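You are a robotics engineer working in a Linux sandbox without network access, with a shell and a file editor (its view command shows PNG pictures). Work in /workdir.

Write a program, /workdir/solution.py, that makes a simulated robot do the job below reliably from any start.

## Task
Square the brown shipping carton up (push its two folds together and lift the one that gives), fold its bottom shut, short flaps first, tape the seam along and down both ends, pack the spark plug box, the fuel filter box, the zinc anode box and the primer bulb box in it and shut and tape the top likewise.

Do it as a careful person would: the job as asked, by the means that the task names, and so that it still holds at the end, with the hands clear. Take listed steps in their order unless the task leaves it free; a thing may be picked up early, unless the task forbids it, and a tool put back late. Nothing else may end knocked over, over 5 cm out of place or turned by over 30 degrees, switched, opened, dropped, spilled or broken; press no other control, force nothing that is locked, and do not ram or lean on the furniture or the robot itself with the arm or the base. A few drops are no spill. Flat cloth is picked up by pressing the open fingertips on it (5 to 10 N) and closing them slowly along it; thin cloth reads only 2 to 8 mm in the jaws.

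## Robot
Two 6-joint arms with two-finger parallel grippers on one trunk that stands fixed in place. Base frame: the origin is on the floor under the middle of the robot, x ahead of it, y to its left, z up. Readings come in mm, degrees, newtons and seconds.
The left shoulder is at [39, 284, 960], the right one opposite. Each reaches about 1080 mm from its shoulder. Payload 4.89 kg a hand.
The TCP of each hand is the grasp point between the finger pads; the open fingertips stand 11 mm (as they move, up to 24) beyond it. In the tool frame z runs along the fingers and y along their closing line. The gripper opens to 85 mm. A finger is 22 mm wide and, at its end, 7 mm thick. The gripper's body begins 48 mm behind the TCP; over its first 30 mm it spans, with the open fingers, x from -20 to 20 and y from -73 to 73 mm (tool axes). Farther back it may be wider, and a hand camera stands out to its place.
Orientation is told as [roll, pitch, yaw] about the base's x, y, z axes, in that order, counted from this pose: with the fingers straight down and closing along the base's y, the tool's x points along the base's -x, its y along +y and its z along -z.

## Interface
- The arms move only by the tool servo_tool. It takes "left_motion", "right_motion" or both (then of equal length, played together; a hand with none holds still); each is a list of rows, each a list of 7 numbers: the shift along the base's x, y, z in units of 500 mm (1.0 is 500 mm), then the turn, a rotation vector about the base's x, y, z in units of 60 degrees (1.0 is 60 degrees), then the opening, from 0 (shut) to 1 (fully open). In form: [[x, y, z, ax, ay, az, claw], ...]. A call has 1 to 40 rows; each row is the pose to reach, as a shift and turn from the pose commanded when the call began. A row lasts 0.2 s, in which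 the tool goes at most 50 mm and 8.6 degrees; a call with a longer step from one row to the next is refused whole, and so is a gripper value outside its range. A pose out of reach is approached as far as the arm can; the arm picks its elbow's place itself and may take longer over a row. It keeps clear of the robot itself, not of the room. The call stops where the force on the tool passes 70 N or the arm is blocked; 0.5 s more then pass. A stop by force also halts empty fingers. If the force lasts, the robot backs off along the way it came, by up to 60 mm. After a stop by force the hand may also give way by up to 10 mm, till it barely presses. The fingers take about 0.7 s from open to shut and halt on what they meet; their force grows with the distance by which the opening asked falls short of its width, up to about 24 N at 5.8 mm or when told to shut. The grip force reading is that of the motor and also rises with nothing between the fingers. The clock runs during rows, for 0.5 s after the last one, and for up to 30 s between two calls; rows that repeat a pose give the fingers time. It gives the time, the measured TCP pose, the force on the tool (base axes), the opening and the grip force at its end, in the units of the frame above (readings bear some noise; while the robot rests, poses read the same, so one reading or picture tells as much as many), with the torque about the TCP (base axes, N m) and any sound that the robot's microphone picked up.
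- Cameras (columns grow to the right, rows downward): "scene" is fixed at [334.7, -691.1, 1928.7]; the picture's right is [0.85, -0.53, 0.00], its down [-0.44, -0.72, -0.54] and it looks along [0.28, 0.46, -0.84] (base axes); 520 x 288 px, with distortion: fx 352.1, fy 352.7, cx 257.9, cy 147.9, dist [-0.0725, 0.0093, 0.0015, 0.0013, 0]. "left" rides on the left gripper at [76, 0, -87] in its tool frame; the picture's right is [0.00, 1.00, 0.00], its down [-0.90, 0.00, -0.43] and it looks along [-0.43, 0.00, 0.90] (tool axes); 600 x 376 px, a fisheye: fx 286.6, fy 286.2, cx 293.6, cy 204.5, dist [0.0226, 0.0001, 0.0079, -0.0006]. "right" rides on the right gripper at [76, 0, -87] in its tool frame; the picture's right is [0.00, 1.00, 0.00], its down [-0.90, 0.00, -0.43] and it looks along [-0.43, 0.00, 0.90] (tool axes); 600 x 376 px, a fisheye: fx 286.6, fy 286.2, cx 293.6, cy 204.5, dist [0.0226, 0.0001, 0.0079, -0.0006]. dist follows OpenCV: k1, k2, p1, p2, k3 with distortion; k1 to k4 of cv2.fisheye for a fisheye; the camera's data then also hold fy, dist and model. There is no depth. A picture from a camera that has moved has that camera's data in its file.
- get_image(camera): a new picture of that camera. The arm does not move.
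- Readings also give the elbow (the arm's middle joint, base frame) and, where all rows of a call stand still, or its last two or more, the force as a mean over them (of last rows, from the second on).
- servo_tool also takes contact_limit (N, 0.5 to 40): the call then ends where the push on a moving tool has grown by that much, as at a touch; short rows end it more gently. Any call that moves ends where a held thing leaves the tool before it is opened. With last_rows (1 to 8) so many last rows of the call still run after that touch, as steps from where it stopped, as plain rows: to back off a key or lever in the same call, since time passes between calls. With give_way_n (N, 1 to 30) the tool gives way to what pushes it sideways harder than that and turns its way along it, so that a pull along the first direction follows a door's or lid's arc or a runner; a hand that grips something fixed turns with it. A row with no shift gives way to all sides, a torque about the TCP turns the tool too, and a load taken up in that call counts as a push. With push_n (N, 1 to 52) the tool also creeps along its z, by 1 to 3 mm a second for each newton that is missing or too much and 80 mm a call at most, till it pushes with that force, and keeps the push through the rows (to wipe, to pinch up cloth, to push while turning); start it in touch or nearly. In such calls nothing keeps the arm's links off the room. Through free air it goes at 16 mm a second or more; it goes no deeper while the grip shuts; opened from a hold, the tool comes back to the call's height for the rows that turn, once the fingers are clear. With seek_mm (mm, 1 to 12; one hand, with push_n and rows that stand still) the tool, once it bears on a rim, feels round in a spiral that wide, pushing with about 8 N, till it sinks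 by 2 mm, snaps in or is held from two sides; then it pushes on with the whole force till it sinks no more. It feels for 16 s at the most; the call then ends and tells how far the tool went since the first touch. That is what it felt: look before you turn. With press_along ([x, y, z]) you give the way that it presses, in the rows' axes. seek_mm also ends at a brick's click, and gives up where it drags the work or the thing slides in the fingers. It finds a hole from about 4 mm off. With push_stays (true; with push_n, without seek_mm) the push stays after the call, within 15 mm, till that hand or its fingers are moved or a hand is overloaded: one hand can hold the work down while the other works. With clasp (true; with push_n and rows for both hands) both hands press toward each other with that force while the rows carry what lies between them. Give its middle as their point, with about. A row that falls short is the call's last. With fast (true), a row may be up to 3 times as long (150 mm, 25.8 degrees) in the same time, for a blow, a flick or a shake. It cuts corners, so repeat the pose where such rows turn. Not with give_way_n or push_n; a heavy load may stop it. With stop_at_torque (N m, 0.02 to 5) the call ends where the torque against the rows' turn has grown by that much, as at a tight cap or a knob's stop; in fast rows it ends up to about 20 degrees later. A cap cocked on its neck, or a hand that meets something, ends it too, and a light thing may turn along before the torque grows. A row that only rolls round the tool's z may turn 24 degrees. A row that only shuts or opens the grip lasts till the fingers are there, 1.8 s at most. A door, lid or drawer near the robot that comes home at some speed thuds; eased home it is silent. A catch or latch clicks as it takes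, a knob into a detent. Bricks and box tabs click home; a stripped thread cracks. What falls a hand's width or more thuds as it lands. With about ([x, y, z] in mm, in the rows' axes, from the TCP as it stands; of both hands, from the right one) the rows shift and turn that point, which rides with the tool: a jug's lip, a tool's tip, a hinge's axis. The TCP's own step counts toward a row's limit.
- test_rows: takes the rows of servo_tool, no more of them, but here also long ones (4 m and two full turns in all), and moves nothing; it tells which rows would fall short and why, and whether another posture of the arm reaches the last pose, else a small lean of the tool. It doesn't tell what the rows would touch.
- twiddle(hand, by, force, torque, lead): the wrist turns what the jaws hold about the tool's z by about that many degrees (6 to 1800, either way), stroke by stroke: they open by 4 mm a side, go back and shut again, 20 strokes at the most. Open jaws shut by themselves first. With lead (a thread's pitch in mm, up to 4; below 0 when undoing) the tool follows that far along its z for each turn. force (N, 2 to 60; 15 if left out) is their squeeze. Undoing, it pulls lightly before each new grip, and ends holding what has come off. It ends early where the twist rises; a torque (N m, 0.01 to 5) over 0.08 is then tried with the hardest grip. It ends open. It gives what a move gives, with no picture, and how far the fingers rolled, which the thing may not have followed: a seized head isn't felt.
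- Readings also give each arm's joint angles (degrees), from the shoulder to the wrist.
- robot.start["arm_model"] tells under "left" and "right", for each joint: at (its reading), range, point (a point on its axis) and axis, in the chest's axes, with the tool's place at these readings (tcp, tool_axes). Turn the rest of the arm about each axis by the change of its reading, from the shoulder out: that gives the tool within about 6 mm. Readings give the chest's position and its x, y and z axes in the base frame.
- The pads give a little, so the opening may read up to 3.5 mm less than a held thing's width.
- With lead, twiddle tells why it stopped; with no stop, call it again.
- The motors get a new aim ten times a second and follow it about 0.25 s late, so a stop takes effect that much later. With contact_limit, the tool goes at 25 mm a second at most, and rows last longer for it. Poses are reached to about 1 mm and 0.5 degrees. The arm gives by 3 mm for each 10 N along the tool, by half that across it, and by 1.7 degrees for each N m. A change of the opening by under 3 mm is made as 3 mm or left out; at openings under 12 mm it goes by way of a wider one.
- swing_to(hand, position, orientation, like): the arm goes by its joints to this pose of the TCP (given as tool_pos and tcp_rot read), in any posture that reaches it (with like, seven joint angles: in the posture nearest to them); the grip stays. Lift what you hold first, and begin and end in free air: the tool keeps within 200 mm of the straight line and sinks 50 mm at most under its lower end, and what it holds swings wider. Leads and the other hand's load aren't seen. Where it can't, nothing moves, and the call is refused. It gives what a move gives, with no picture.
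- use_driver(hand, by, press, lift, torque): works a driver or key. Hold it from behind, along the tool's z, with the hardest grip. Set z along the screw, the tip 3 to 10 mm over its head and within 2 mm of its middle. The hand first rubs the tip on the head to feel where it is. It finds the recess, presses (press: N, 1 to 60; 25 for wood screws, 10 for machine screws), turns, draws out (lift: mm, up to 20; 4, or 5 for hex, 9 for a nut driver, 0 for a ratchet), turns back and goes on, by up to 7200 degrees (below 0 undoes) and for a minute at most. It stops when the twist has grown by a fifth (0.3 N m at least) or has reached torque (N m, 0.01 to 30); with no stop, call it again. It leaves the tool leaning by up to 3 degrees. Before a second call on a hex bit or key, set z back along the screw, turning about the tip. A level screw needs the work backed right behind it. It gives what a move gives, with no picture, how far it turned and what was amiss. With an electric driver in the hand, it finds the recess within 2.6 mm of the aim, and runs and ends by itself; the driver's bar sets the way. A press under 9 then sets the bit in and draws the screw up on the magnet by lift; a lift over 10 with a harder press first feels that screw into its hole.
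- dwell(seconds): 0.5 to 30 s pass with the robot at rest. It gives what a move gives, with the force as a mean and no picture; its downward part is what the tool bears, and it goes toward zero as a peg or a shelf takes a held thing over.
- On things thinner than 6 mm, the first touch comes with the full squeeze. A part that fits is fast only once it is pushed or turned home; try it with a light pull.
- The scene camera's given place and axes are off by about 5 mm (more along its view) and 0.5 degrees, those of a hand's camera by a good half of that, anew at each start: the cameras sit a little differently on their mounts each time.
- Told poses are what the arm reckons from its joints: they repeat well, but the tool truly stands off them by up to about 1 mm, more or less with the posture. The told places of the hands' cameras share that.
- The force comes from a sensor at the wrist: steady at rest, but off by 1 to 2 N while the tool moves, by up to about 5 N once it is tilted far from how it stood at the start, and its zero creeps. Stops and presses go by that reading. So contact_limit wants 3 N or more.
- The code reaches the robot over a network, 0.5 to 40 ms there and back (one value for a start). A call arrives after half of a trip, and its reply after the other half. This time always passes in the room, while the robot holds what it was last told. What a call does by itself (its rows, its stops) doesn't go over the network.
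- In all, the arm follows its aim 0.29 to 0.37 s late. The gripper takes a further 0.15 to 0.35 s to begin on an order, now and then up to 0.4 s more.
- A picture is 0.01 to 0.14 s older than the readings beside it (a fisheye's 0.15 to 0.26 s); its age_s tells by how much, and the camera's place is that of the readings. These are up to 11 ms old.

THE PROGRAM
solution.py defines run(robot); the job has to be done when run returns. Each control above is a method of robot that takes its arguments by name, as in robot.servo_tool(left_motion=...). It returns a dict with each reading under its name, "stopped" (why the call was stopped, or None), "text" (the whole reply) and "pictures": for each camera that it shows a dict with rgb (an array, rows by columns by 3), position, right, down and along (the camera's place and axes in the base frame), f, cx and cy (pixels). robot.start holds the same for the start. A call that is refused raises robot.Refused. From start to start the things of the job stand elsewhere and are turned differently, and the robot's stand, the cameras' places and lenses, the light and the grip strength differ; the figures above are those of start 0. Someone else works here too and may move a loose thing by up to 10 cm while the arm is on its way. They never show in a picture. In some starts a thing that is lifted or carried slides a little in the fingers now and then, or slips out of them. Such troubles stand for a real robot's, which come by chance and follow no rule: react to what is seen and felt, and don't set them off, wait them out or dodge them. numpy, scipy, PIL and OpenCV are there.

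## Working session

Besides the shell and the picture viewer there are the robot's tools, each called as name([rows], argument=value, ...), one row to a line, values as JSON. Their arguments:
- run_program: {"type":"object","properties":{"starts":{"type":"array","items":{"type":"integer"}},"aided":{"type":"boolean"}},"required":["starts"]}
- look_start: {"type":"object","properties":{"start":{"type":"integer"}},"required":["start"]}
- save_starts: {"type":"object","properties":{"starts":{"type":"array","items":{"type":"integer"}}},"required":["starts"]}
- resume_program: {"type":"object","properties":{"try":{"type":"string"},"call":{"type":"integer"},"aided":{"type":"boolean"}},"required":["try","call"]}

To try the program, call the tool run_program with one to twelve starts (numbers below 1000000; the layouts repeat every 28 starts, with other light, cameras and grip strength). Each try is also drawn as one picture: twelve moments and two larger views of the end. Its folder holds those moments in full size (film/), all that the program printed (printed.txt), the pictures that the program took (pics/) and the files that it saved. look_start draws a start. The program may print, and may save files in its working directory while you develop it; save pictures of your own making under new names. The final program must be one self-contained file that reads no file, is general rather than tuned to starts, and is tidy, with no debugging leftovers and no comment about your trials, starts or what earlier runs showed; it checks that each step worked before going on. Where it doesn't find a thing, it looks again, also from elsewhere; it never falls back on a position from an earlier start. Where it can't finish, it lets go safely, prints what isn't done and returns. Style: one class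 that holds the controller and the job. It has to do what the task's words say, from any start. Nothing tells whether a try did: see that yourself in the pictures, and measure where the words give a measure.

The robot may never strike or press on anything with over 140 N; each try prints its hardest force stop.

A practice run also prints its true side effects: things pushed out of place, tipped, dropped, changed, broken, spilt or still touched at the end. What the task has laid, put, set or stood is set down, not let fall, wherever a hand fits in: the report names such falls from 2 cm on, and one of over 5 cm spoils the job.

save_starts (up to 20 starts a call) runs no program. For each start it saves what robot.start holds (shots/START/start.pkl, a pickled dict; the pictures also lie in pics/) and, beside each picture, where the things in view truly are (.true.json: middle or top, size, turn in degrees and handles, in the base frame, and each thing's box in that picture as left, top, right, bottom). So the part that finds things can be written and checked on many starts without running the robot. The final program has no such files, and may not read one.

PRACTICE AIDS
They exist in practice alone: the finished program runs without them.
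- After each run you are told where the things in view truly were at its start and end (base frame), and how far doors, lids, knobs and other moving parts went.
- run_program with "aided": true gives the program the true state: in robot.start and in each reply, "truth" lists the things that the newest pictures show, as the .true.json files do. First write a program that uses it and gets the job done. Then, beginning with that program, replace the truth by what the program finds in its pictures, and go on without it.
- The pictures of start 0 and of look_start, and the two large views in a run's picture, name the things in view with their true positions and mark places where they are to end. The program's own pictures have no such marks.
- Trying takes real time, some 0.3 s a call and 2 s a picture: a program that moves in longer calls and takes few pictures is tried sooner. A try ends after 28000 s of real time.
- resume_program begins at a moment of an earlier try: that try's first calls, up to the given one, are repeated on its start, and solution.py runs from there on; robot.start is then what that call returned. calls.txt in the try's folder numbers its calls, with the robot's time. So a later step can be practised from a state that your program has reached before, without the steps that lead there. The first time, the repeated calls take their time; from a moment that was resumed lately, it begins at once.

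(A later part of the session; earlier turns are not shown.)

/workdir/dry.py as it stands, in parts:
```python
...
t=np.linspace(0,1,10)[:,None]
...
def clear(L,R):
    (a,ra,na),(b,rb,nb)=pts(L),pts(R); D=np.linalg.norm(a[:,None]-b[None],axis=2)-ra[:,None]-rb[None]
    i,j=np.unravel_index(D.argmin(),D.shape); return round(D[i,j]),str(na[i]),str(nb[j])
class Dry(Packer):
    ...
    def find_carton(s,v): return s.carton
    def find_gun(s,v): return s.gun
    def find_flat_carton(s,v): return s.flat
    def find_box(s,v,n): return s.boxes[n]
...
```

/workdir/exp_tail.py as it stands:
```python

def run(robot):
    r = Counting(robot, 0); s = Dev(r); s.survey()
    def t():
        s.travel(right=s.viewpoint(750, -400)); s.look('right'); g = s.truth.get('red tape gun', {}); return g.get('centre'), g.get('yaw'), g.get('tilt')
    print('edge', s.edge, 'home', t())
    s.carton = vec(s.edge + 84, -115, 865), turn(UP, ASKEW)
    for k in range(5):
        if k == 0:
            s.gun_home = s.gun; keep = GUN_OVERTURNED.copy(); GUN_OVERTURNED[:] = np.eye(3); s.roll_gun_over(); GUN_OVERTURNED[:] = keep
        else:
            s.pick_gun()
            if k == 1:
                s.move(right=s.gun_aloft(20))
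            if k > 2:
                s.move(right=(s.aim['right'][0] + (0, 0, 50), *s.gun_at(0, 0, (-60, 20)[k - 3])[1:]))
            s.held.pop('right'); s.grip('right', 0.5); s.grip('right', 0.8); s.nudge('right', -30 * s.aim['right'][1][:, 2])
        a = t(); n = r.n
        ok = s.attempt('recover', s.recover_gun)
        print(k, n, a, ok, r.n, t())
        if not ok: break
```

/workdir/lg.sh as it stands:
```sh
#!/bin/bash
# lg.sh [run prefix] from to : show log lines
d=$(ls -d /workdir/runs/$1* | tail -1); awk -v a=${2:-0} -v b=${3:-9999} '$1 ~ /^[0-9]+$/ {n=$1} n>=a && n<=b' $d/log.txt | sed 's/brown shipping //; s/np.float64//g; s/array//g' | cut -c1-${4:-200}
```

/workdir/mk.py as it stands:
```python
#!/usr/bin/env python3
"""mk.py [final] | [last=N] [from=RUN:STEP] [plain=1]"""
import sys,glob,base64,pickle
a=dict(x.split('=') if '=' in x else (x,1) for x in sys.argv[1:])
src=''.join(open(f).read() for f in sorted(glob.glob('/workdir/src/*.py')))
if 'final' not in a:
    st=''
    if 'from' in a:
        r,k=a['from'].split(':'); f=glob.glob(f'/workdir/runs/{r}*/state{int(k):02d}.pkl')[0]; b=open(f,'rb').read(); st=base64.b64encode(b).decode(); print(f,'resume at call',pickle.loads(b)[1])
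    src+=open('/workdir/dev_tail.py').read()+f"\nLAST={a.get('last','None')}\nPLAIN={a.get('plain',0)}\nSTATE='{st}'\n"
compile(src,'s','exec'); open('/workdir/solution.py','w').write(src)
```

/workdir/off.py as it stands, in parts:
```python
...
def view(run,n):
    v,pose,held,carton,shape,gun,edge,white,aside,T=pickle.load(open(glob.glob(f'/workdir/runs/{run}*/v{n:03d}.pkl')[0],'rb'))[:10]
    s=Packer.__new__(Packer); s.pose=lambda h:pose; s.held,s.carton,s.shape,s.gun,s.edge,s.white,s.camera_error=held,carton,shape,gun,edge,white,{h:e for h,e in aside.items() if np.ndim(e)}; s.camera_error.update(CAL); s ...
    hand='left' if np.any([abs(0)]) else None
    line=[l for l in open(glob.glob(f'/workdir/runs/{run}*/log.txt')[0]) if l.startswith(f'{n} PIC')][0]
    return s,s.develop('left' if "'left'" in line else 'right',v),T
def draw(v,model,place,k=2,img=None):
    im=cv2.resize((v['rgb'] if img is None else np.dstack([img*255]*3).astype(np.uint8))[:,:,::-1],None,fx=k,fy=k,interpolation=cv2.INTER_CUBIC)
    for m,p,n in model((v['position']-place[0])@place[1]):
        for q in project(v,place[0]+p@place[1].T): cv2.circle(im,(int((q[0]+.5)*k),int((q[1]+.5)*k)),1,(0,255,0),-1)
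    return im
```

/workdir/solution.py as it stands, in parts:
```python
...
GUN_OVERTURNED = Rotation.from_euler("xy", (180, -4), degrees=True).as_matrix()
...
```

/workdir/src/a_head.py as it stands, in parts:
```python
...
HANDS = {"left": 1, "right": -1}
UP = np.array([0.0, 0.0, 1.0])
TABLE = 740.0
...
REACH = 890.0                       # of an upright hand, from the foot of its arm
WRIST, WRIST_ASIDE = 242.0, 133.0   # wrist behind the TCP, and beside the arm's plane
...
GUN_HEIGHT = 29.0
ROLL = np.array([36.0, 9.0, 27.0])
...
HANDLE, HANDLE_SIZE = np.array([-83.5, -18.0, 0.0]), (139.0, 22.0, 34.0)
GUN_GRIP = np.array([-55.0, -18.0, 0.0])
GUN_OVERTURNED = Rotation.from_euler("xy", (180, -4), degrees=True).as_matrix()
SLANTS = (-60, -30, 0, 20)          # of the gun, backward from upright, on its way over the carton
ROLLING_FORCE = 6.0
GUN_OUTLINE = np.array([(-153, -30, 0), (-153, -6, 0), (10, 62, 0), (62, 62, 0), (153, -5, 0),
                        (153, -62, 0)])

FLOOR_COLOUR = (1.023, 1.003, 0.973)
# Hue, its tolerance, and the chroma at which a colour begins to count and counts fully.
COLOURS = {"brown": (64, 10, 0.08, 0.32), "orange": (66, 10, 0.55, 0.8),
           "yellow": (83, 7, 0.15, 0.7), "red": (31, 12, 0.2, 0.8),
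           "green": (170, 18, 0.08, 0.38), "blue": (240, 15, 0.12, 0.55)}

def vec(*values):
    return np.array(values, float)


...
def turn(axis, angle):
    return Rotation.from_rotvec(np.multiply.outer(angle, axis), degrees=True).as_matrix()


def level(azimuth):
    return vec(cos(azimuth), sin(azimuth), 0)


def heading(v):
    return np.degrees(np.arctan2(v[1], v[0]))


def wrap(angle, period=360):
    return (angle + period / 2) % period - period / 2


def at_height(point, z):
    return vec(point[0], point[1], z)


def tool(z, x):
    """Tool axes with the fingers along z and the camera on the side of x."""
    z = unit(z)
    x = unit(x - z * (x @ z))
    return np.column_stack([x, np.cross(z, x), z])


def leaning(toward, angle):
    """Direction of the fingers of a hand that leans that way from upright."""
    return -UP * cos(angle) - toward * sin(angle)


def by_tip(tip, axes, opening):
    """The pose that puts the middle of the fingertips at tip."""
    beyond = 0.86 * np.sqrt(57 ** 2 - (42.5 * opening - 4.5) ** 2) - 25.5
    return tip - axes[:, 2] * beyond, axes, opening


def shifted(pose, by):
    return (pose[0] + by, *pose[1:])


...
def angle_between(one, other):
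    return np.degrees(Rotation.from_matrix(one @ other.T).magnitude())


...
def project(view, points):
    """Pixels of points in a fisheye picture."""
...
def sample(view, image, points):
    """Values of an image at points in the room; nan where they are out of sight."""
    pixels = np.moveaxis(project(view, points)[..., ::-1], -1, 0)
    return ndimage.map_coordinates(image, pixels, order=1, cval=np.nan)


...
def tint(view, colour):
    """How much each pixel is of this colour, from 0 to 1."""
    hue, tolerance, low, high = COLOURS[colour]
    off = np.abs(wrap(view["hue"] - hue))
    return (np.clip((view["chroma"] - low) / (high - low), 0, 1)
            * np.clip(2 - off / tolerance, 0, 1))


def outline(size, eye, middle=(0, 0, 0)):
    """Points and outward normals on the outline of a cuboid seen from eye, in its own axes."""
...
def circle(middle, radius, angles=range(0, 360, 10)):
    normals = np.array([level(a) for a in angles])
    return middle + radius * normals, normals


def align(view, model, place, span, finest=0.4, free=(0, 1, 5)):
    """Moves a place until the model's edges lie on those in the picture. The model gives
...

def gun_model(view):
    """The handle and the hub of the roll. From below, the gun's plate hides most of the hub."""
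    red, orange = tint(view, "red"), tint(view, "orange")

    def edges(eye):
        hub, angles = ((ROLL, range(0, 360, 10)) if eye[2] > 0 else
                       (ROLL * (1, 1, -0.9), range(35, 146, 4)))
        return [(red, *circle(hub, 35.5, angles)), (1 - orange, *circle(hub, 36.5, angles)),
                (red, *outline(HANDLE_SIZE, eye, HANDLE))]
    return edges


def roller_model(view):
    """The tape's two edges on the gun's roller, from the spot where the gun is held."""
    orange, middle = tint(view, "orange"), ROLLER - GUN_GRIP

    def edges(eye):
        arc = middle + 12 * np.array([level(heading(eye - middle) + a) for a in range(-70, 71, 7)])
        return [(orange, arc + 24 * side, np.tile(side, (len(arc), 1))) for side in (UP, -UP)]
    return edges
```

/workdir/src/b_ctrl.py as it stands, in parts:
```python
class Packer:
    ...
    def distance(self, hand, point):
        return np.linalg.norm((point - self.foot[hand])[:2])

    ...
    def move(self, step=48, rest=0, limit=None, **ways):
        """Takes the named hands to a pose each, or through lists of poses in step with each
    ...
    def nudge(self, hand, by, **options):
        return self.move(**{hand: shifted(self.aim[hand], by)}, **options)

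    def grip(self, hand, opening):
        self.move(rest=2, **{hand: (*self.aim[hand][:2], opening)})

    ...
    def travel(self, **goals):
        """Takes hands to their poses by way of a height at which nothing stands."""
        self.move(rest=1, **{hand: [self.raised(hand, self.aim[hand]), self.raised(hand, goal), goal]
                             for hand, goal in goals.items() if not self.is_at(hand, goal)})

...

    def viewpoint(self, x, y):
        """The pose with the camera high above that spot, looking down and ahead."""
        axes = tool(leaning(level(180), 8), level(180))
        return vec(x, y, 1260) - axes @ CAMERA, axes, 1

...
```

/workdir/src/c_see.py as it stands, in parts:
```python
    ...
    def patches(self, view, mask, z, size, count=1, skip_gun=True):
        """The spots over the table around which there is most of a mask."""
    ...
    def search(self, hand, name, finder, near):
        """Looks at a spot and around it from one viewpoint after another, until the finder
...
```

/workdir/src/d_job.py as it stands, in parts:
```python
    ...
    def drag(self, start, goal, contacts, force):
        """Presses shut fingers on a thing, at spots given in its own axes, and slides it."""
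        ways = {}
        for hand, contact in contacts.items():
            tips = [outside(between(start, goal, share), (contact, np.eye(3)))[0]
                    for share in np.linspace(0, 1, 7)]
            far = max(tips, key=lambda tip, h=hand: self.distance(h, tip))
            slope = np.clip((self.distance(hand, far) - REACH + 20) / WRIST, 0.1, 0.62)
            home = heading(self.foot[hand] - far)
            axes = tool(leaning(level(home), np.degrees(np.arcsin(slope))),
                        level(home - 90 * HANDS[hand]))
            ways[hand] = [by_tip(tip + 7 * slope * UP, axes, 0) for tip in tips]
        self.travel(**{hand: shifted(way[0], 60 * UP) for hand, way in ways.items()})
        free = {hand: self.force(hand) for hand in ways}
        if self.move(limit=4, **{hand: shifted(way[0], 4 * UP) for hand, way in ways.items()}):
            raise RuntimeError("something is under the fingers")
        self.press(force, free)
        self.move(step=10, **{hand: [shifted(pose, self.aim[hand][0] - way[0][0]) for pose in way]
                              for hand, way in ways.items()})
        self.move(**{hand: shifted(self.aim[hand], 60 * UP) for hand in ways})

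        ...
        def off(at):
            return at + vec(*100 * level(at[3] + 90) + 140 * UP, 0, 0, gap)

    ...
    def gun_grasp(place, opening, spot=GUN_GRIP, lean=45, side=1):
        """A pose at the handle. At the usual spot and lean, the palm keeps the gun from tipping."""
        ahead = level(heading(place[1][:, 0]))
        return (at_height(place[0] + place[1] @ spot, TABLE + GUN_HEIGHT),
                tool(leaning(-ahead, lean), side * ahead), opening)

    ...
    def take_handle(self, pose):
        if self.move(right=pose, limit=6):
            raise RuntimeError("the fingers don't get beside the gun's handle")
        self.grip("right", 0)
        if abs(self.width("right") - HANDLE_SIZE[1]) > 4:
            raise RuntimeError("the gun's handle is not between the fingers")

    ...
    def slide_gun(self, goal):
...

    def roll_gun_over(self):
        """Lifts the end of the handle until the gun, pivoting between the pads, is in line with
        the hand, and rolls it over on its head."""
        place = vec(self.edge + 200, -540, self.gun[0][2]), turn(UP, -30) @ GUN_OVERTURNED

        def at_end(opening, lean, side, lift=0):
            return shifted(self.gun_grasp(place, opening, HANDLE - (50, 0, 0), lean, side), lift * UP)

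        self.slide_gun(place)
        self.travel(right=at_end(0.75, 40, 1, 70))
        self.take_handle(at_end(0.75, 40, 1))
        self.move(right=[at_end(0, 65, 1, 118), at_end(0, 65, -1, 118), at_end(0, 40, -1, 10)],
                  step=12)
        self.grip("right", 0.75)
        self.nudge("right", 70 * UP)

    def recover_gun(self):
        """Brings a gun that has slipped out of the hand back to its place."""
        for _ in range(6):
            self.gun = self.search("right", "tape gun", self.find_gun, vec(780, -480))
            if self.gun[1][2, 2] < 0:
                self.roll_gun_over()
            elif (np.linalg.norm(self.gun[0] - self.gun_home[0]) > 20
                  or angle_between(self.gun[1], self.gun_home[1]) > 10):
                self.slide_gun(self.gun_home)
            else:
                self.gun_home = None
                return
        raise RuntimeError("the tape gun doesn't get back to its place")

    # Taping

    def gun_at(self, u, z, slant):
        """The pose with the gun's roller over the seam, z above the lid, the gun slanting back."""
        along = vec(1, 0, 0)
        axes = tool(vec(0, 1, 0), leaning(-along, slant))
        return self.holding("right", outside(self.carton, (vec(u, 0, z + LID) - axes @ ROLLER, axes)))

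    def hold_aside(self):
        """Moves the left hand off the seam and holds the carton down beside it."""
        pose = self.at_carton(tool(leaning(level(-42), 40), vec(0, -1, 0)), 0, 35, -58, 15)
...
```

run_program(starts=[21,23], aided=true)

```text
start 21: the program ran to its end; ended at 288 s after 118 calls; force stops 0; side effects: none; picture: runs/048_start21/film.png
truly, at the start (base frame, mm): brown shipping carton middle [818.0, -153.0, 742.0], turned -87.0 degrees; spark plug box middle [758.0, 38.0, 754.0], turned 30.0 degrees; brown shipping carton inside top [774.0, -155.0, 818.0], turned -87.0 degrees; fuel filter box middle [778.0, 239.0, 760.0], turned -159.0 degrees; zinc anode box middle [887.0, 34.0, 755.0], turned -101.0 degrees; primer bulb box middle [986.0, 220.0, 761.0], turned 133.0 degrees; brown shipping carton back bottom flap middle [737.0, -307.0, 751.0], turned to 0.0 degrees (shut 90.0, open 0.0); brown shipping carton front bottom flap middle [730.0, -157.0, 742.0], turned to 0.0 degrees (shut 90.0, open 0.0); brown shipping carton left bottom flap middle [732.0, -122.0, 748.0], turned to 0.0 degrees (shut 90.0, open 0.0); brown shipping carton back wall middle [825.0, -302.0, 751.0], turned to 178.0 degrees (shut 90.0, open 0.0); brown shipping carton left wall middle [817.0, -118.0, 748.0], turned to 2.0 degrees (shut 90.0, open 0.0)
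truly, at the end (base frame, mm): spark plug box middle [758.0, 38.0, 754.0], turned 30.0 degrees; brown shipping carton inside top [693.0, -227.0, 818.0], turned -69.0 degrees; fuel filter box middle [778.0, 239.0, 760.0], turned -159.0 degrees; zinc anode box middle [887.0, 34.0, 755.0], turned -101.0 degrees; primer bulb box middle [986.0, 220.0, 761.0], turned 133.0 degrees; brown shipping carton back wall middle [788.0, -351.0, 751.0], turned to 178.0 degrees (shut 90.0, open 0.0); brown shipping carton back top flap middle [871.0, -320.0, 751.0], turned to 0.1 degrees (shut 90.0, open 0.0)
truly, parts that move: brown shipping carton back bottom flap turns from 90 (shut) to 0 (open) degrees: 0 at the start, 0 to 0 on the way, 0 at the end; brown shipping carton front bottom flap turns from 90 (shut) to 0 (open) degrees: 0 at the start, 0 to 0 on the way, -0 at the end; brown shipping carton left bottom flap turns from 90 (shut) to 0 (open) degrees: 0 at the start, 0 to 0 on the way, 0 at the end; brown shipping carton back wall turns from 90 (shut) to 0 (open) degrees: 178 at the start, 178 to 178 on the way, 178 at the end; brown shipping carton left wall turns from 90 (shut) to 0 (open) degrees: 2 at the start, 2 to 2 on the way, 2 at the end; brown shipping carton back top flap turns from 90 (shut) to 0 (open) degrees: 0 at the start, 0 to 0.1 on the way, 0.1 at the end; brown shipping carton front top flap turns from 90 (shut) to 0 (open) degrees: 0 at the start, 0 to 0.1 on the way, 0.1 at the end; brown shipping carton left top flap turns from 90 (shut) to 0 (open) degrees: 0 at the start, 0 to 0 on the way, 0 at the end
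edge 676.0 home ([964.0, -481.0, 769.0], 28.0, 0)
0 20 ([860.0, -570.0, 767.0], -30.0, 176) True 45 ([961.0, -481.0, 769.0], 28.0, 0)
1 61 ([876.0, -577.0, 769.0], 34.0, 0) True 71 ([966.0, -478.0, 769.0], 28.0, 0)
2 86 ([860.0, -464.0, 769.0], -101.0, 0) True 96 ([963.0, -478.0, 769.0], 27.0, 0)
Could not recover: a hand can't get there
3 112 ([1019.0, -548.0, 767.0], -149.0, 176) False 116 ([1019.0, -548.0, 767.0], -149.0, 176)

start 23: the program ran to its end; ended at 230 s after 98 calls; force stops 0; side effects: none; picture: runs/048_start23/film.png
truly, at the start (base frame, mm): brown shipping carton middle [746.0, -164.0, 742.0], turned -9.0 degrees; spark plug box middle [674.0, 195.0, 754.0], turned -94.0 degrees; brown shipping carton inside top [739.0, -208.0, 818.0], turned -9.0 degrees; fuel filter box middle [755.0, 340.0, 760.0], turned 177.0 degrees; zinc anode box middle [748.0, 106.0, 755.0], turned -94.0 degrees; primer bulb box middle [891.0, 60.0, 761.0], turned 13.0 degrees; brown shipping carton left bottom flap middle [698.0, -242.0, 748.0], turned to 0.0 degrees (shut 90.0, open 0.0); brown shipping carton left wall middle [712.0, -158.0, 748.0], turned to 2.0 degrees (shut 90.0, open 0.0); brown shipping carton front bottom flap middle [732.0, -251.0, 742.0], turned to 0.0 degrees (shut 90.0, open 0.0); brown shipping carton left top flap middle [726.0, -74.0, 748.0], turned to 0.0 degrees (shut 90.0, open 0.0); brown shipping carton front top flap middle [761.0, -76.0, 742.0], turned to 0.0 degrees (shut 90.0, open 0.0); red tape gun middle [801.0, -428.0, 769.0], turned 36.0 degrees; brown shipping carton back bottom flap middle [880.0, -275.0, 751.0], turned to 0.0 degrees (shut 90.0, open 0.0); brown shipping carton back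 wall middle [894.0, -188.0, 751.0], turned to 178.0 degrees (shut 90.0, open 0.0); brown shipping carton back top flap middle [909.0, -100.0, 751.0], turned to 0.0 degrees (shut 90.0, open 0.0)
truly, at the end (base frame, mm): spark plug box middle [674.0, 195.0, 754.0], turned -94.0 degrees; brown shipping carton inside top [739.0, -208.0, 818.0], turned -9.0 degrees; fuel filter box middle [755.0, 340.0, 760.0], turned 177.0 degrees; zinc anode box middle [748.0, 106.0, 755.0], turned -94.0 degrees; primer bulb box middle [891.0, 60.0, 761.0], turned 13.0 degrees; red tape gun middle [812.0, -457.0, 789.0], turned -55.0 degrees
truly, parts that move: brown shipping carton left bottom flap turns from 90 (shut) to 0 (open) degrees: 0 at the start, 0 to 0 on the way, 0 at the end; brown shipping carton left wall turns from 90 (shut) to 0 (open) degrees: 2 at the start, 2 to 2 on the way, 2 at the end; brown shipping carton front bottom flap turns from 90 (shut) to 0 (open) degrees: 0 at the start, 0 to 0 on the way, 0 at the end; brown shipping carton left top flap turns from 90 (shut) to 0 (open) degrees: 0 at the start, 0 to 0 on the way, 0 at the end; brown shipping carton front top flap turns from 90 (shut) to 0 (open) degrees: 0 at the start, 0 to 0 on the way, 0 at the end; brown shipping carton back bottom flap turns from 90 (shut) to 0 (open) degrees: 0 at the start, 0 to 0 on the way, 0 at the end; brown shipping carton back wall turns from 90 (shut) to 0 (open) degrees: 178 at the start, 178 to 178 on the way, 178 at the end; brown shipping carton back top flap turns from 90 (shut) to 0 (open) degrees: 0 at the start, 0 to 0 on the way, 0 at the end
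edge 580.0 home ([801.0, -428.0, 769.0], 36.0, 0)
0 20 ([757.0, -566.0, 767.0], -30.0, 176) True 45 ([801.0, -431.0, 769.0], 36.0, 0)
1 61 ([937.0, -553.0, 769.0], 119.0, 0) True 71 ([801.0, -429.0, 769.0], 36.0, 0)
Could not recover: the tape gun is not to be seen
2 86 ([812.0, -457.0, 789.0], -55.0, 90) False 96 ([812.0, -457.0, 789.0], -55.0, 90)
```

```bash
cd /workdir; ls runs/048_start23/v0[89]*.pkl; python3 - <<'E'
from off import *
ims=[]
for n in (86,88,90,92):
    s,v,T=view('048_start23',n); p=project(v,vec(812,-457,789)).astype(int)
    c=lambda a: np.pad(a,((100,100),(100,100),(0,0)))[p[1]+10:p[1]+190,p[0]+10:p[0]+190]
    m=np.dstack([0*v['hue'],tint(v,'orange'),tint(v,'red')])*255
    ims.append(np.vstack([c(v['rgb'][...,::-1]),c(m.astype(np.uint8))]))
print(T['red tape gun'])
cv2.imwrite('o.png',cv2.resize(np.hstack(ims),None,fx=1.7,fy=1.7,interpolation=cv2.INTER_CUBIC))
E
```

```text
runs/048_start23/v086.pkl
runs/048_start23/v088.pkl
runs/048_start23/v090.pkl
runs/048_start23/v092.pkl
runs/048_start23/v094.pkl
runs/048_start23/v096.pkl
runs/048_start23/v098.pkl
{'name': 'red tape gun', 'centre': [812.0, -457.0, 789.0], 'size': [307.0, 125.0, 58.0], 'yaw': -55.0, 'tilt': 90, 'foot_top_z': [676.0, 903.0], 'handles': [[759.0, -380.0, 772.0]]}
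```

View /workdir/o.png

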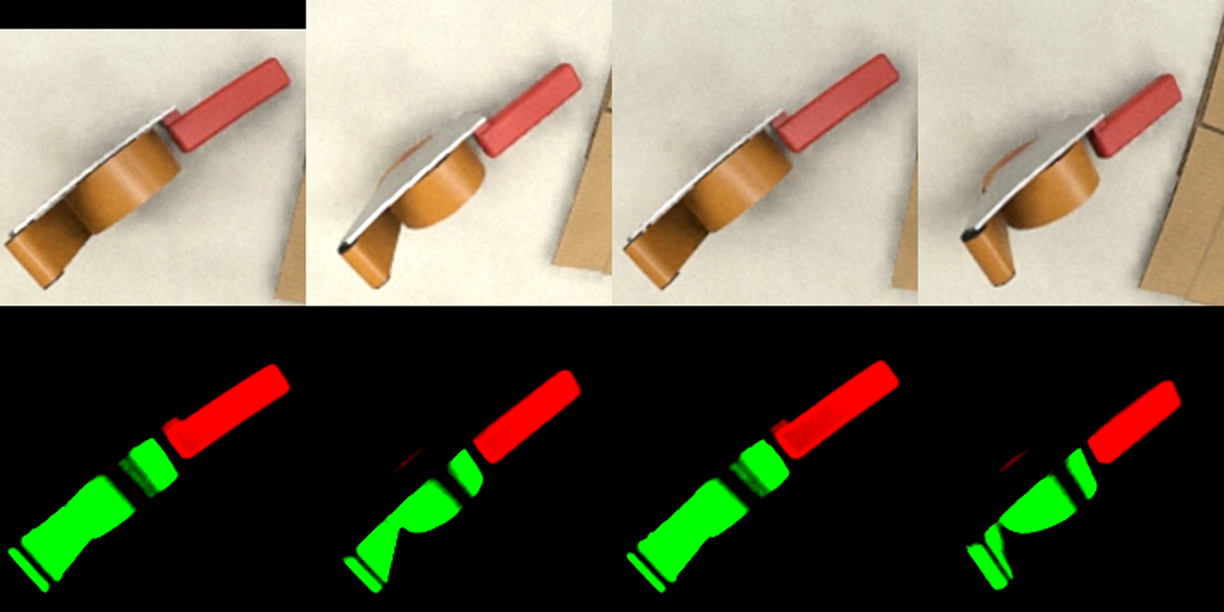

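```bash
cd /workdir; python3 - <<'E'
def sub(f,a,b):
    s=open(f).read(); assert s.count(a)==1,(f,a,s.count(a)); open(f,'w').write(s.replace(a,b))
def cut(f,a,b,new):
    s=open(f).read(); i=s.index(a); j=s.index(b,i); open(f,'w').write(s[:i]+new+s[j:])
A,B,C,D=[f'src/{x}.py' for x in('a_head','b_ctrl','c_see','d_job')]
sub(A,'''GUN_OVERTURNED = Rotation.from_euler("xy", (180, -4), degrees=True).as_matrix()
''','')
sub(A,'''                        (153, -62, 0)])
''','''                        (153, -62, 0)])
# The gun on its plate, overturned and on its edge: its roll and pitch, the height of its middle,
# a spot where its red meets the tape, and the arc of the roll's hub that shows.
GUN_RESTS = (((0, 0), GUN_HEIGHT, ROLL, range(0, 360, 10)),
             ((180, -4), 27.0, (36, 33, -27), range(35, 146, 4)),
             ((90, -6.4), 49.0, (-22, 0, 0), ()))
''')
cut(A,'def gun_model','def roller_model','''def gun_model(view, side, arc):
    """The gun's handle and, on one of its sides, an arc of the hub."""
    red, orange = tint(view, "red"), tint(view, "orange")
    hub = [(mask, *circle(ROLL * (1, 1, side), radius, arc))
           for mask, radius in ((red, 35.5), (1 - orange, 36.5)) if arc]
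    return lambda eye: hub + [(red, *outline(HANDLE_SIZE, eye, HANDLE))]


''')
cut(C,'    def find_gun','    def find_flat_carton','''    def find_gun(self, view, rests=GUN_RESTS[:1]):
        red = tint(view, "red")
        ringed = red * ndimage.maximum_filter(tint(view, "orange"), 25)
        handle = HANDLE + np.linspace(-60, 60, 12)[:, None] * vec(1, 0, 0)
        spots = list(self.patches(view, ringed, TABLE + GUN_HEIGHT + ROLL[2], 60, 3, False))
        for (angles, height, meeting, arc), spot in itertools.product(rests, spots):
            tilt = Rotation.from_euler("xy", angles, degrees=True).as_matrix()
            places = [(at_height(spot - axes @ meeting, TABLE + height), axes)
                      for axes in turn(UP, np.arange(0, 360, 5)) @ tilt]
            place = max(places, key=lambda p: np.nansum(sample(view, red, p[0] + handle @ p[1].T)))
            place, found = align(view, gun_model(view, tilt[2, 2], arc), place, 10,
                                 free=(0, 1, 5) if arc else (0, 2, 4))
            if found > 0.6:
                return place
        return None

''')
cut(D,'    def roll_gun_over','    # Taping','''    def roll_gun_over(self):
        """Lifts the end of the handle until the gun, pivoting between the pads, is in line with
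        the hand, and rolls it over on its head."""
        def at_end(opening, lean, side, lift=0):
            pose = self.gun_grasp(self.gun, opening, HANDLE - (50, 0, 0), lean, side)
            return shifted(pose, lift * UP)

        self.travel(right=at_end(0.75, 40, 1, 70))
        self.take_handle(at_end(0.75, 40, 1))
        self.move(right=[at_end(0, 65, 1, 118), at_end(0, 65, -1, 118), at_end(0, 40, -1, 10)],
                  step=12)
        self.grip("right", 0.75)
        self.nudge("right", 70 * UP)

    def tip_gun(self):
        """Pushes a gun that stands on its edge over onto its plate."""
        way = -self.gun[1][:, 2]
        tip = at_height(self.gun[0] + self.gun[1] @ ROLL - 35 * way, TABLE + 90)
        self.travel(right=by_tip(tip, self.reaching("right", tip), 0))
        self.nudge("right", 110 * way, step=10)

    def recover_gun(self):
        """Brings a gun that has slipped out of the hand back to its place, however it lies."""
        for _ in range(10):
            self.gun = middle, axes = self.search(
                "right", "tape gun", lambda view: self.find_gun(view, GUN_RESTS), vec(780, -480))
            goal = self.gun_home if axes[2, 2] > 0 else (
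                vec(self.edge + 200, -540, middle[2]), turn(UP, -30 - heading(axes[:, 0])) @ axes)
            if abs(axes[2, 2]) < 0.5:
                self.tip_gun()
            elif np.linalg.norm(middle - goal[0]) < 20 and angle_between(axes, goal[1]) < 6:
                if goal is self.gun_home:
                    self.gun_home = None
                    return
                self.roll_gun_over()
            elif self.distance("right", middle + axes @ HANDLE) > REACH + 10:
                self.drag(self.gun, (middle - (120, 0, 0), axes),
                          {"right": ROLL * (1, 1, axes[2, 2])}, 20)
            else:
                self.slide_gun(goal)
        raise RuntimeError("the tape gun doesn't get back to its place")

''')
sub(D,'''            far = max(tips, key=lambda tip, h=hand: self.distance(h, tip))
            slope = np.clip((self.distance(hand, far) - REACH + 20) / WRIST, 0.1, 0.62)
            home = heading(self.foot[hand] - far)
            axes = tool(leaning(level(home), np.degrees(np.arcsin(slope))),
                        level(home - 90 * HANDS[hand]))
            ways[hand] = [by_tip(tip + 7 * slope * UP, axes, 0) for tip in tips]
''','''            axes = self.reaching(hand, max(tips, key=lambda tip, h=hand: self.distance(h, tip)))
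            ways[hand] = [by_tip(tip + 7 * np.hypot(*axes[:2, 2]) * UP, axes, 0) for tip in tips]
''')
sub(B,'''    def viewpoint(self, x, y):''','''    def reaching(self, hand, point):
        """The axes of a hand that leans toward its arm as far as it must to get to a point."""
        slope = np.clip((self.distance(hand, point) - REACH + 20) / WRIST, 0.1, 0.62)
        home = heading(self.foot[hand] - point)
        return tool(leaning(level(home), np.degrees(np.arcsin(slope))),
                    level(home - 90 * HANDS[hand]))

    def viewpoint(self, x, y):''')
E
sed -i 's/def find_gun(s,v): return/def find_gun(s,v,*a): return/' dry.py
cat > t24.py <<'E'
from off import *
import sys
for run in sys.argv[1:]:
  for f in sorted(glob.glob(f'runs/{run}/v*.pkl')):
    n=int(f[-7:-4]); s,v,T=view(run,n); t=T.get('red tape gun')
    if not t or v['position'][2]<1200 or v['position'][1]>0: continue
    r=s.find_gun(v,GUN_RESTS)
    e=r and (np.linalg.norm(r[0]-t['centre']),abs(wrap(heading(r[1][:,0])-t['yaw'])),abs(np.degrees(np.arccos(r[1][2,2]))-t['tilt']))
    if not r or max(e)>6 or t['tilt']>5: print(run,n,e and vec(*e),t['centre'],t['yaw'],t['tilt'])
E
python3 t24.py 048_start23 048_start21
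```

```text
048_start23 20 None [757.0, -566.0, 767.0] -30.0 176
048_start23 22 [3.7 0.2 0. ] [757.0, -566.0, 767.0] -30.0 176
048_start23 86 [9.6 0.5 0.5] [812.0, -457.0, 789.0] -55.0 90
048_start23 88 [14.   3.2  0.2] [812.0, -457.0, 789.0] -55.0 90
048_start23 90 [6.9 0.3 0.5] [812.0, -457.0, 789.0] -55.0 90
048_start23 92 None [812.0, -457.0, 789.0] -55.0 90
048_start23 94 [17.1  5.2  0. ] [812.0, -457.0, 789.0] -55.0 90
048_start23 96 [13.4  0.4  0.5] [812.0, -457.0, 789.0] -55.0 90
048_start23 98 [9.1 0.5 0.5] [812.0, -457.0, 789.0] -55.0 90
048_start21 20 [4.1 0.8 0. ] [860.0, -570.0, 767.0] -30.0 176
048_start21 22 [4.9 0.8 0. ] [860.0, -570.0, 767.0] -30.0 176
048_start21 45 [7.4 0.7 0. ] [961.0, -481.0, 769.0] 28.0 0
048_start21 63 [6.8 0.3 0. ] [876.0, -577.0, 769.0] 34.0 0
048_start21 71 [7.7 0.9 0. ] [966.0, -478.0, 769.0] 28.0 0
048_start21 96 [8.4 0.3 0. ] [963.0, -478.0, 769.0] 27.0 0
048_start21 112 [5.3 0.7 0. ] [1019.0, -548.0, 767.0] -149.0 176
048_start21 114 [8.  0.6 0. ] [1019.0, -548.0, 767.0] -149.0 176
048_start21 118 [5.7 0.5 0. ] [1019.0, -548.0, 767.0] -149.0 176
```

```bash
cd /workdir; python3 - <<'E'
s=open('exp_tail.py').read()
s=s.replace("s.gun_home = s.gun; keep = GUN_OVERTURNED.copy(); GUN_OVERTURNED[:] = np.eye(3); s.roll_gun_over(); GUN_OVERTURNED[:] = keep","s.gun_home = s.gun; g = vec(s.edge + 200, -540, 769), turn(UP, -30); s.slide_gun(g); s.gun = g; s.roll_gun_over()")
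s=s.replace("range(5)","range(7)").replace("(-60, 20)[k - 3]","(-60, 20, -30, 0)[k - 3]")
open('exp_tail.py','w').write(s)
E
./mk.py; cat exp_tail.py >> solution.py
```

```text
(no output)
```

run_program(starts=[21,23], aided=true)

```text
start 21: the program ran to its end; ended at 225 s after 94 calls; force stops 0; side effects: none; picture: runs/049_start21/film.png
truly, at the start (base frame, mm): brown shipping carton middle [818.0, -153.0, 742.0], turned -87.0 degrees; spark plug box middle [758.0, 38.0, 754.0], turned 30.0 degrees; brown shipping carton inside top [774.0, -155.0, 818.0], turned -87.0 degrees; fuel filter box middle [778.0, 239.0, 760.0], turned -159.0 degrees; zinc anode box middle [887.0, 34.0, 755.0], turned -101.0 degrees; primer bulb box middle [986.0, 220.0, 761.0], turned 133.0 degrees; brown shipping carton back bottom flap middle [737.0, -307.0, 751.0], turned to 0.0 degrees (shut 90.0, open 0.0); brown shipping carton front bottom flap middle [730.0, -157.0, 742.0], turned to 0.0 degrees (shut 90.0, open 0.0); brown shipping carton left bottom flap middle [732.0, -122.0, 748.0], turned to 0.0 degrees (shut 90.0, open 0.0); brown shipping carton back wall middle [825.0, -302.0, 751.0], turned to 178.0 degrees (shut 90.0, open 0.0); brown shipping carton left wall middle [817.0, -118.0, 748.0], turned to 2.0 degrees (shut 90.0, open 0.0)
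truly, at the end (base frame, mm): spark plug box middle [758.0, 38.0, 754.0], turned 30.0 degrees; brown shipping carton inside top [774.0, -155.0, 819.0], turned -87.0 degrees; fuel filter box middle [778.0, 239.0, 760.0], turned -159.0 degrees; zinc anode box middle [887.0, 34.0, 755.0], turned -101.0 degrees; primer bulb box middle [986.0, 220.0, 761.0], turned 133.0 degrees; red tape gun middle [955.0, -462.0, 792.0], turned -90.0 degrees; brown shipping carton back wall middle [825.0, -302.0, 751.0], turned to 178.0 degrees (shut 90.0, open 0.0)
truly, parts that move: brown shipping carton back bottom flap turns from 90 (shut) to 0 (open) degrees: 0 at the start, 0 to 0 on the way, -0 at the end; brown shipping carton front bottom flap turns from 90 (shut) to 0 (open) degrees: 0 at the start, 0 to 0 on the way, -0 at the end; brown shipping carton left bottom flap turns from 90 (shut) to 0 (open) degrees: 0 at the start, 0 to 0 on the way, 0 at the end; brown shipping carton back wall turns from 90 (shut) to 0 (open) degrees: 178 at the start, 178 to 178 on the way, 178 at the end; brown shipping carton left wall turns from 90 (shut) to 0 (open) degrees: 2 at the start, 2 to 2 on the way, 2 at the end; brown shipping carton back top flap turns from 90 (shut) to 0 (open) degrees: 0 at the start, 0 to 0.5 on the way, 0.5 at the end; brown shipping carton front top flap turns from 90 (shut) to 0 (open) degrees: 0 at the start, 0 to 0.1 on the way, 0.1 at the end; brown shipping carton left top flap turns from 90 (shut) to 0 (open) degrees: 0 at the start, 0 to 0 on the way, 0 at the end
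edge 676.0 home ([964.0, -481.0, 769.0], 28.0, 0)
0 20 ([860.0, -571.0, 767.0], -30.0, 176) True 47 ([961.0, -481.0, 769.0], 28.0, 0)
1 63 ([927.0, -626.0, 769.0], 60.0, 0) True 73 ([963.0, -477.0, 769.0], 28.0, 0)
Could not recover: something is under the fingers
2 88 ([955.0, -462.0, 792.0], -90.0, 90) False 92 ([955.0, -462.0, 792.0], -90.0, 90)

start 23: the program ran to its end; ended at 291 s after 125 calls; force stops 0; side effects: kit tape gun on the floor; picture: runs/049_start23/film.png
truly, at the start (base frame, mm): brown shipping carton middle [746.0, -164.0, 742.0], turned -9.0 degrees; spark plug box middle [674.0, 195.0, 754.0], turned -94.0 degrees; brown shipping carton inside top [739.0, -208.0, 818.0], turned -9.0 degrees; fuel filter box middle [755.0, 340.0, 760.0], turned 177.0 degrees; zinc anode box middle [748.0, 106.0, 755.0], turned -94.0 degrees; primer bulb box middle [891.0, 60.0, 761.0], turned 13.0 degrees; brown shipping carton left bottom flap middle [698.0, -242.0, 748.0], turned to 0.0 degrees (shut 90.0, open 0.0); brown shipping carton left wall middle [712.0, -158.0, 748.0], turned to 2.0 degrees (shut 90.0, open 0.0); brown shipping carton front bottom flap middle [732.0, -251.0, 742.0], turned to 0.0 degrees (shut 90.0, open 0.0); brown shipping carton left top flap middle [726.0, -74.0, 748.0], turned to 0.0 degrees (shut 90.0, open 0.0); brown shipping carton front top flap middle [761.0, -76.0, 742.0], turned to 0.0 degrees (shut 90.0, open 0.0); red tape gun middle [801.0, -428.0, 769.0], turned 36.0 degrees; brown shipping carton back bottom flap middle [880.0, -275.0, 751.0], turned to 0.0 degrees (shut 90.0, open 0.0); brown shipping carton back wall middle [894.0, -188.0, 751.0], turned to 178.0 degrees (shut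 90.0, open 0.0); brown shipping carton back top flap middle [909.0, -100.0, 751.0], turned to 0.0 degrees (shut 90.0, open 0.0)
truly, at the end (base frame, mm): spark plug box middle [674.0, 195.0, 754.0], turned -94.0 degrees; brown shipping carton inside top [741.0, -194.0, 819.0], turned -13.0 degrees; fuel filter box middle [755.0, 340.0, 760.0], turned 177.0 degrees; zinc anode box middle [748.0, 106.0, 755.0], turned -94.0 degrees; primer bulb box middle [891.0, 60.0, 761.0], turned 13.0 degrees
truly, parts that move: brown shipping carton left bottom flap turns from 90 (shut) to 0 (open) degrees: 0 at the start, 0 to 0.4 on the way, 0.4 at the end; brown shipping carton left wall turns from 90 (shut) to 0 (open) degrees: 2 at the start, 2 to 2 on the way, 2 at the end; brown shipping carton front bottom flap turns from 90 (shut) to 0 (open) degrees: 0 at the start, 0 to 0 on the way, -0 at the end; brown shipping carton left top flap turns from 90 (shut) to 0 (open) degrees: 0 at the start, 0 to 0 on the way, 0 at the end; brown shipping carton front top flap turns from 90 (shut) to 0 (open) degrees: 0 at the start, 0 to 0 on the way, 0 at the end; brown shipping carton back bottom flap turns from 90 (shut) to 0 (open) degrees: 0 at the start, 0 to 0 on the way, 0 at the end; brown shipping carton back wall turns from 90 (shut) to 0 (open) degrees: 178 at the start, 178 to 178 on the way, 178 at the end; brown shipping carton back top flap turns from 90 (shut) to 0 (open) degrees: 0 at the start, 0 to 0 on the way, 0 at the end
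edge 580.0 home ([801.0, -428.0, 769.0], 36.0, 0)
0 20 ([756.0, -567.0, 767.0], -30.0, 176) True 47 ([801.0, -431.0, 769.0], 36.0, 0)
1 63 ([921.0, -551.0, 769.0], 115.0, 0) True 82 ([802.0, -430.0, 769.0], 36.0, 0)
Could not recover: the tape gun is not to be seen
2 97 ([723.0, -542.0, 789.0], 1.0, 90) False 123 ([657.0, -330.0, 784.0], 22.0, 90)
```

```bash
cd /workdir; ./lg.sh 049_start23 97 116 100 | sed 's/L [-0-9,]* F [-0-9.,]* g85//'; ./lg.sh 049_start21 88 93 120| sed 's/L [-0-9,]* F [-0-9.,]* g85//'; cat > t26.py <<'E'
from off import *
import sys
ims=[]
for a in sys.argv[1:]:
    run,n=a.split(':'); s,v,T=view(run,int(n)); t=T['red tape gun']; p=project(v,vec(*t['centre'])).astype(int)
    r=s.find_gun(v,GUN_RESTS); print(a,r and (r[0],round(heading(r[1][:,0])),r[1][2,2].round(1)),t['centre'],t['yaw'],t['tilt'],t['handles'])
    im=draw(v,gun_model(v,1,()),r,2) if r else cv2.resize(v['rgb'][...,::-1],None,fx=2,fy=2)
    ims.append(np.pad(im,((200,200),(200,200),(0,0)))[2*p[1]+50:2*p[1]+350,2*p[0]+50:2*p[0]+350])
cv2.imwrite('o.png',np.hstack(ims))
E
ls runs/049_start23/ | grep '^v' | tail -12 | tr '\n' ' '; python3 t26.py 049_start21:90 049_start23:99 049_start23:103 049_start23:107
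```

```text
97 PIC ['right'] t:1371
98 t234 search:607>travel:433  R 698,-480,1185 F 0.3,0.6,-1.1 g85 
99 PIC ['right'] recover_gun:1102>search:608
100 t238 tip_gun:1096>travel:433  R 745,-612,853 F 0.0,-0.3,-0.7 g0
101 t241 recover_gun:1107>tip_gun:1097  R 749,-501,854 F 0.7,-1.8,-
102 t245 search:607>travel:433  R 698,-480,1185 F 0.3,0.0,-0.7 g85 
103 PIC ['right'] recover_gun:1102>search:608
104 t249 tip_gun:1096>travel:433  R 757,-524,853 F -0.1,-0.1,0.3 g
105 t252 recover_gun:1107>tip_gun:1097  R 727,-418,852 F 0.7,-2.1,-
106 t256 search:607>travel:433  R 698,-480,1184 F -0.1,-0.6,-0.8 g
107 PIC ['right'] recover_gun:1102>search:608
108 t260 tip_gun:1096>travel:433  R 747,-454,853 F 0.2,-0.1,-0.3 g
109 t263 recover_gun:1107>tip_gun:1097  R 695,-358,852 F 1.0,-1.5,
110 t267 search:607>travel:433  R 698,-480,1184 F -0.3,-0.7,-1.4 g85
111 PIC ['right'] recover_gun:1102>search:608
112 t272 tip_gun:1096>travel:433  R 704,-373,853 F 0.2,-0.3,-0.2 g
113 t275 recover_gun:1107>tip_gun:1097  R 657,-274,854 F 0.0,-0.5,
114 t279 search:607>travel:433  R 698,-480,1184 F 0.3,-0.2,-1.1 g85
115 PIC ['right'] recover_gun:1102>search:608
116 t281 search:607>travel:433  R 798,-349,1184 F -0.5,-0.7,-0.4 g8
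88 PIC ['right'] t:1371
89 t215 search:607>travel:433  R 697,-480,1185 F 0.8,0.7,0.8 g85 | 818,-153,742 -87.0 
90 PIC ['right'] recover_gun:1102>search:608
91 t220 drag:688>travel:433  R 935,-503,880 F 0.4,0.1,-0.3 g0 | 818,-153,742 -87.0 0 W
92 t221 recover_gun:1114>drag:690  R 934,-503,874 F -0.4,0.6,1.6 g0 | 818,-153,742 -87.
!! call 92 recover RuntimeError('something is under the fingers')
93 t225 t:1371>travel:433  R 838,-400,1184 F 0.7,0.5,0.2 g85 | 818,-153,742 -87.0 0 W2
v086.pkl v097.pkl v099.pkl v103.pkl v107.pkl v111.pkl v115.pkl v117.pkl v119.pkl v121.pkl v123.pkl v125.pkl 049_start21:90 (array([ 945.5, -469.7,  766.5]), -90, np.float64(-1.0)) [955.0, -462.0, 792.0] -90.0 90 [[956.0, -367.0, 781.0]]
049_start23:99 (array([ 714.2, -548.9,  788.6]), -2, np.float64(-0.0)) [723.0, -542.0, 789.0] 1.0 90 [[630.0, -544.0, 771.0]]
049_start23:103 (array([ 709. , -474.2,  789.1]), 16, np.float64(0.0)) [717.0, -469.0, 789.0] 17.0 90 [[627.0, -497.0, 772.0]]
049_start23:107 (array([ 688.9, -417.5,  788.9]), 29, np.float64(0.0)) [696.0, -413.0, 789.0] 28.0 90 [[614.0, -457.0, 771.0]]
```

View /workdir/o.png

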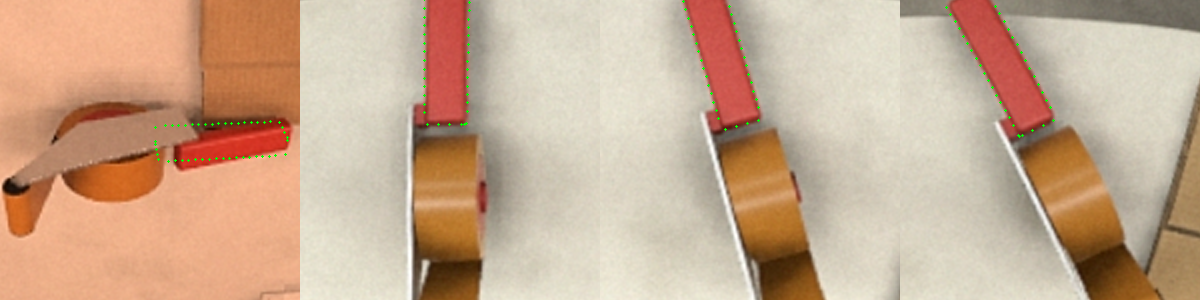

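```bash
cd /workdir; cat > t24.py <<'E'
from off import *
import off,sys
al=off.align; sc=[]
def spy(*a,**k):
    p,f=al(*a,**k); sc.append(f); return p,0
for run in sys.argv[1:]:
  for f in sorted(glob.glob(f'runs/{run}/v*.pkl')):
    n=int(f[-7:-4]); off.align=al; s,v,T=view(run,n); t=T.get('red tape gun')
    if not t or v['position'][2]<1200 or v['position'][1]>0: continue
    off.align=spy; r=[]
    for rest in GUN_RESTS:
        sc.clear(); s.find_gun(v,[rest]); r.append(int(100*max(sc,default=0)))
    print(f"{t['tilt']}:{r}".replace(' ',''),end=' ')
  print()
E
python3 t24.py 048_start23 048_start21 049_start21 049_start23
```

```text
0:[92,66,45] 0:[93,63,23] 176:[0,0,0] 176:[27,91,26] 0:[93,65,47] 0:[93,66,45] 0:[93,61,26] 0:[91,61,45] 0:[89,63,47] 0:[94,65,45] 0:[93,64,23] 90:[15,35,80] 90:[18,32,76] 90:[18,26,86] 90:[15,36,58] 90:[18,31,71] 90:[16,37,80] 90:[15,35,80] 
0:[93,67,45] 176:[32,89,23] 176:[27,88,19] 0:[91,61,45] 0:[90,63,34] 0:[93,65,45] 0:[94,67,47] 0:[92,67,43] 0:[92,63,41] 0:[93,66,43] 0:[94,66,47] 0:[94,67,26] 0:[91,63,41] 0:[92,66,43] 176:[33,83,28] 176:[33,79,30] 176:[33,83,21] 
0:[93,65,43] 176:[32,89,28] 176:[28,90,23] 176:[28,91,19] 0:[91,64,47] 0:[91,63,34] 0:[93,66,43] 0:[93,62,43] 0:[92,70,47] 0:[91,63,39] 0:[93,66,45] 90:[16,32,56] 90:[25,61,36] 90:[16,30,54] 
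0:[91,67,45] 0:[93,63,23] 176:[0,0,0] 176:[27,91,26] 176:[32,90,21] 0:[93,65,47] 0:[94,66,45] 0:[92,63,23] 0:[91,63,45] 0:[90,63,47] 0:[88,62,47] 0:[94,65,45] 0:[92,62,23] 90:[29,34,31] 90:[18,27,82] 90:[17,25,83] 90:[20,28,86] 90:[15,41,100] 90:[0,0,0] 90:[0,0,0] 90:[0,0,0] 90:[0,0,0] 90:[0,0,0] 90:[0,0,0] 
```

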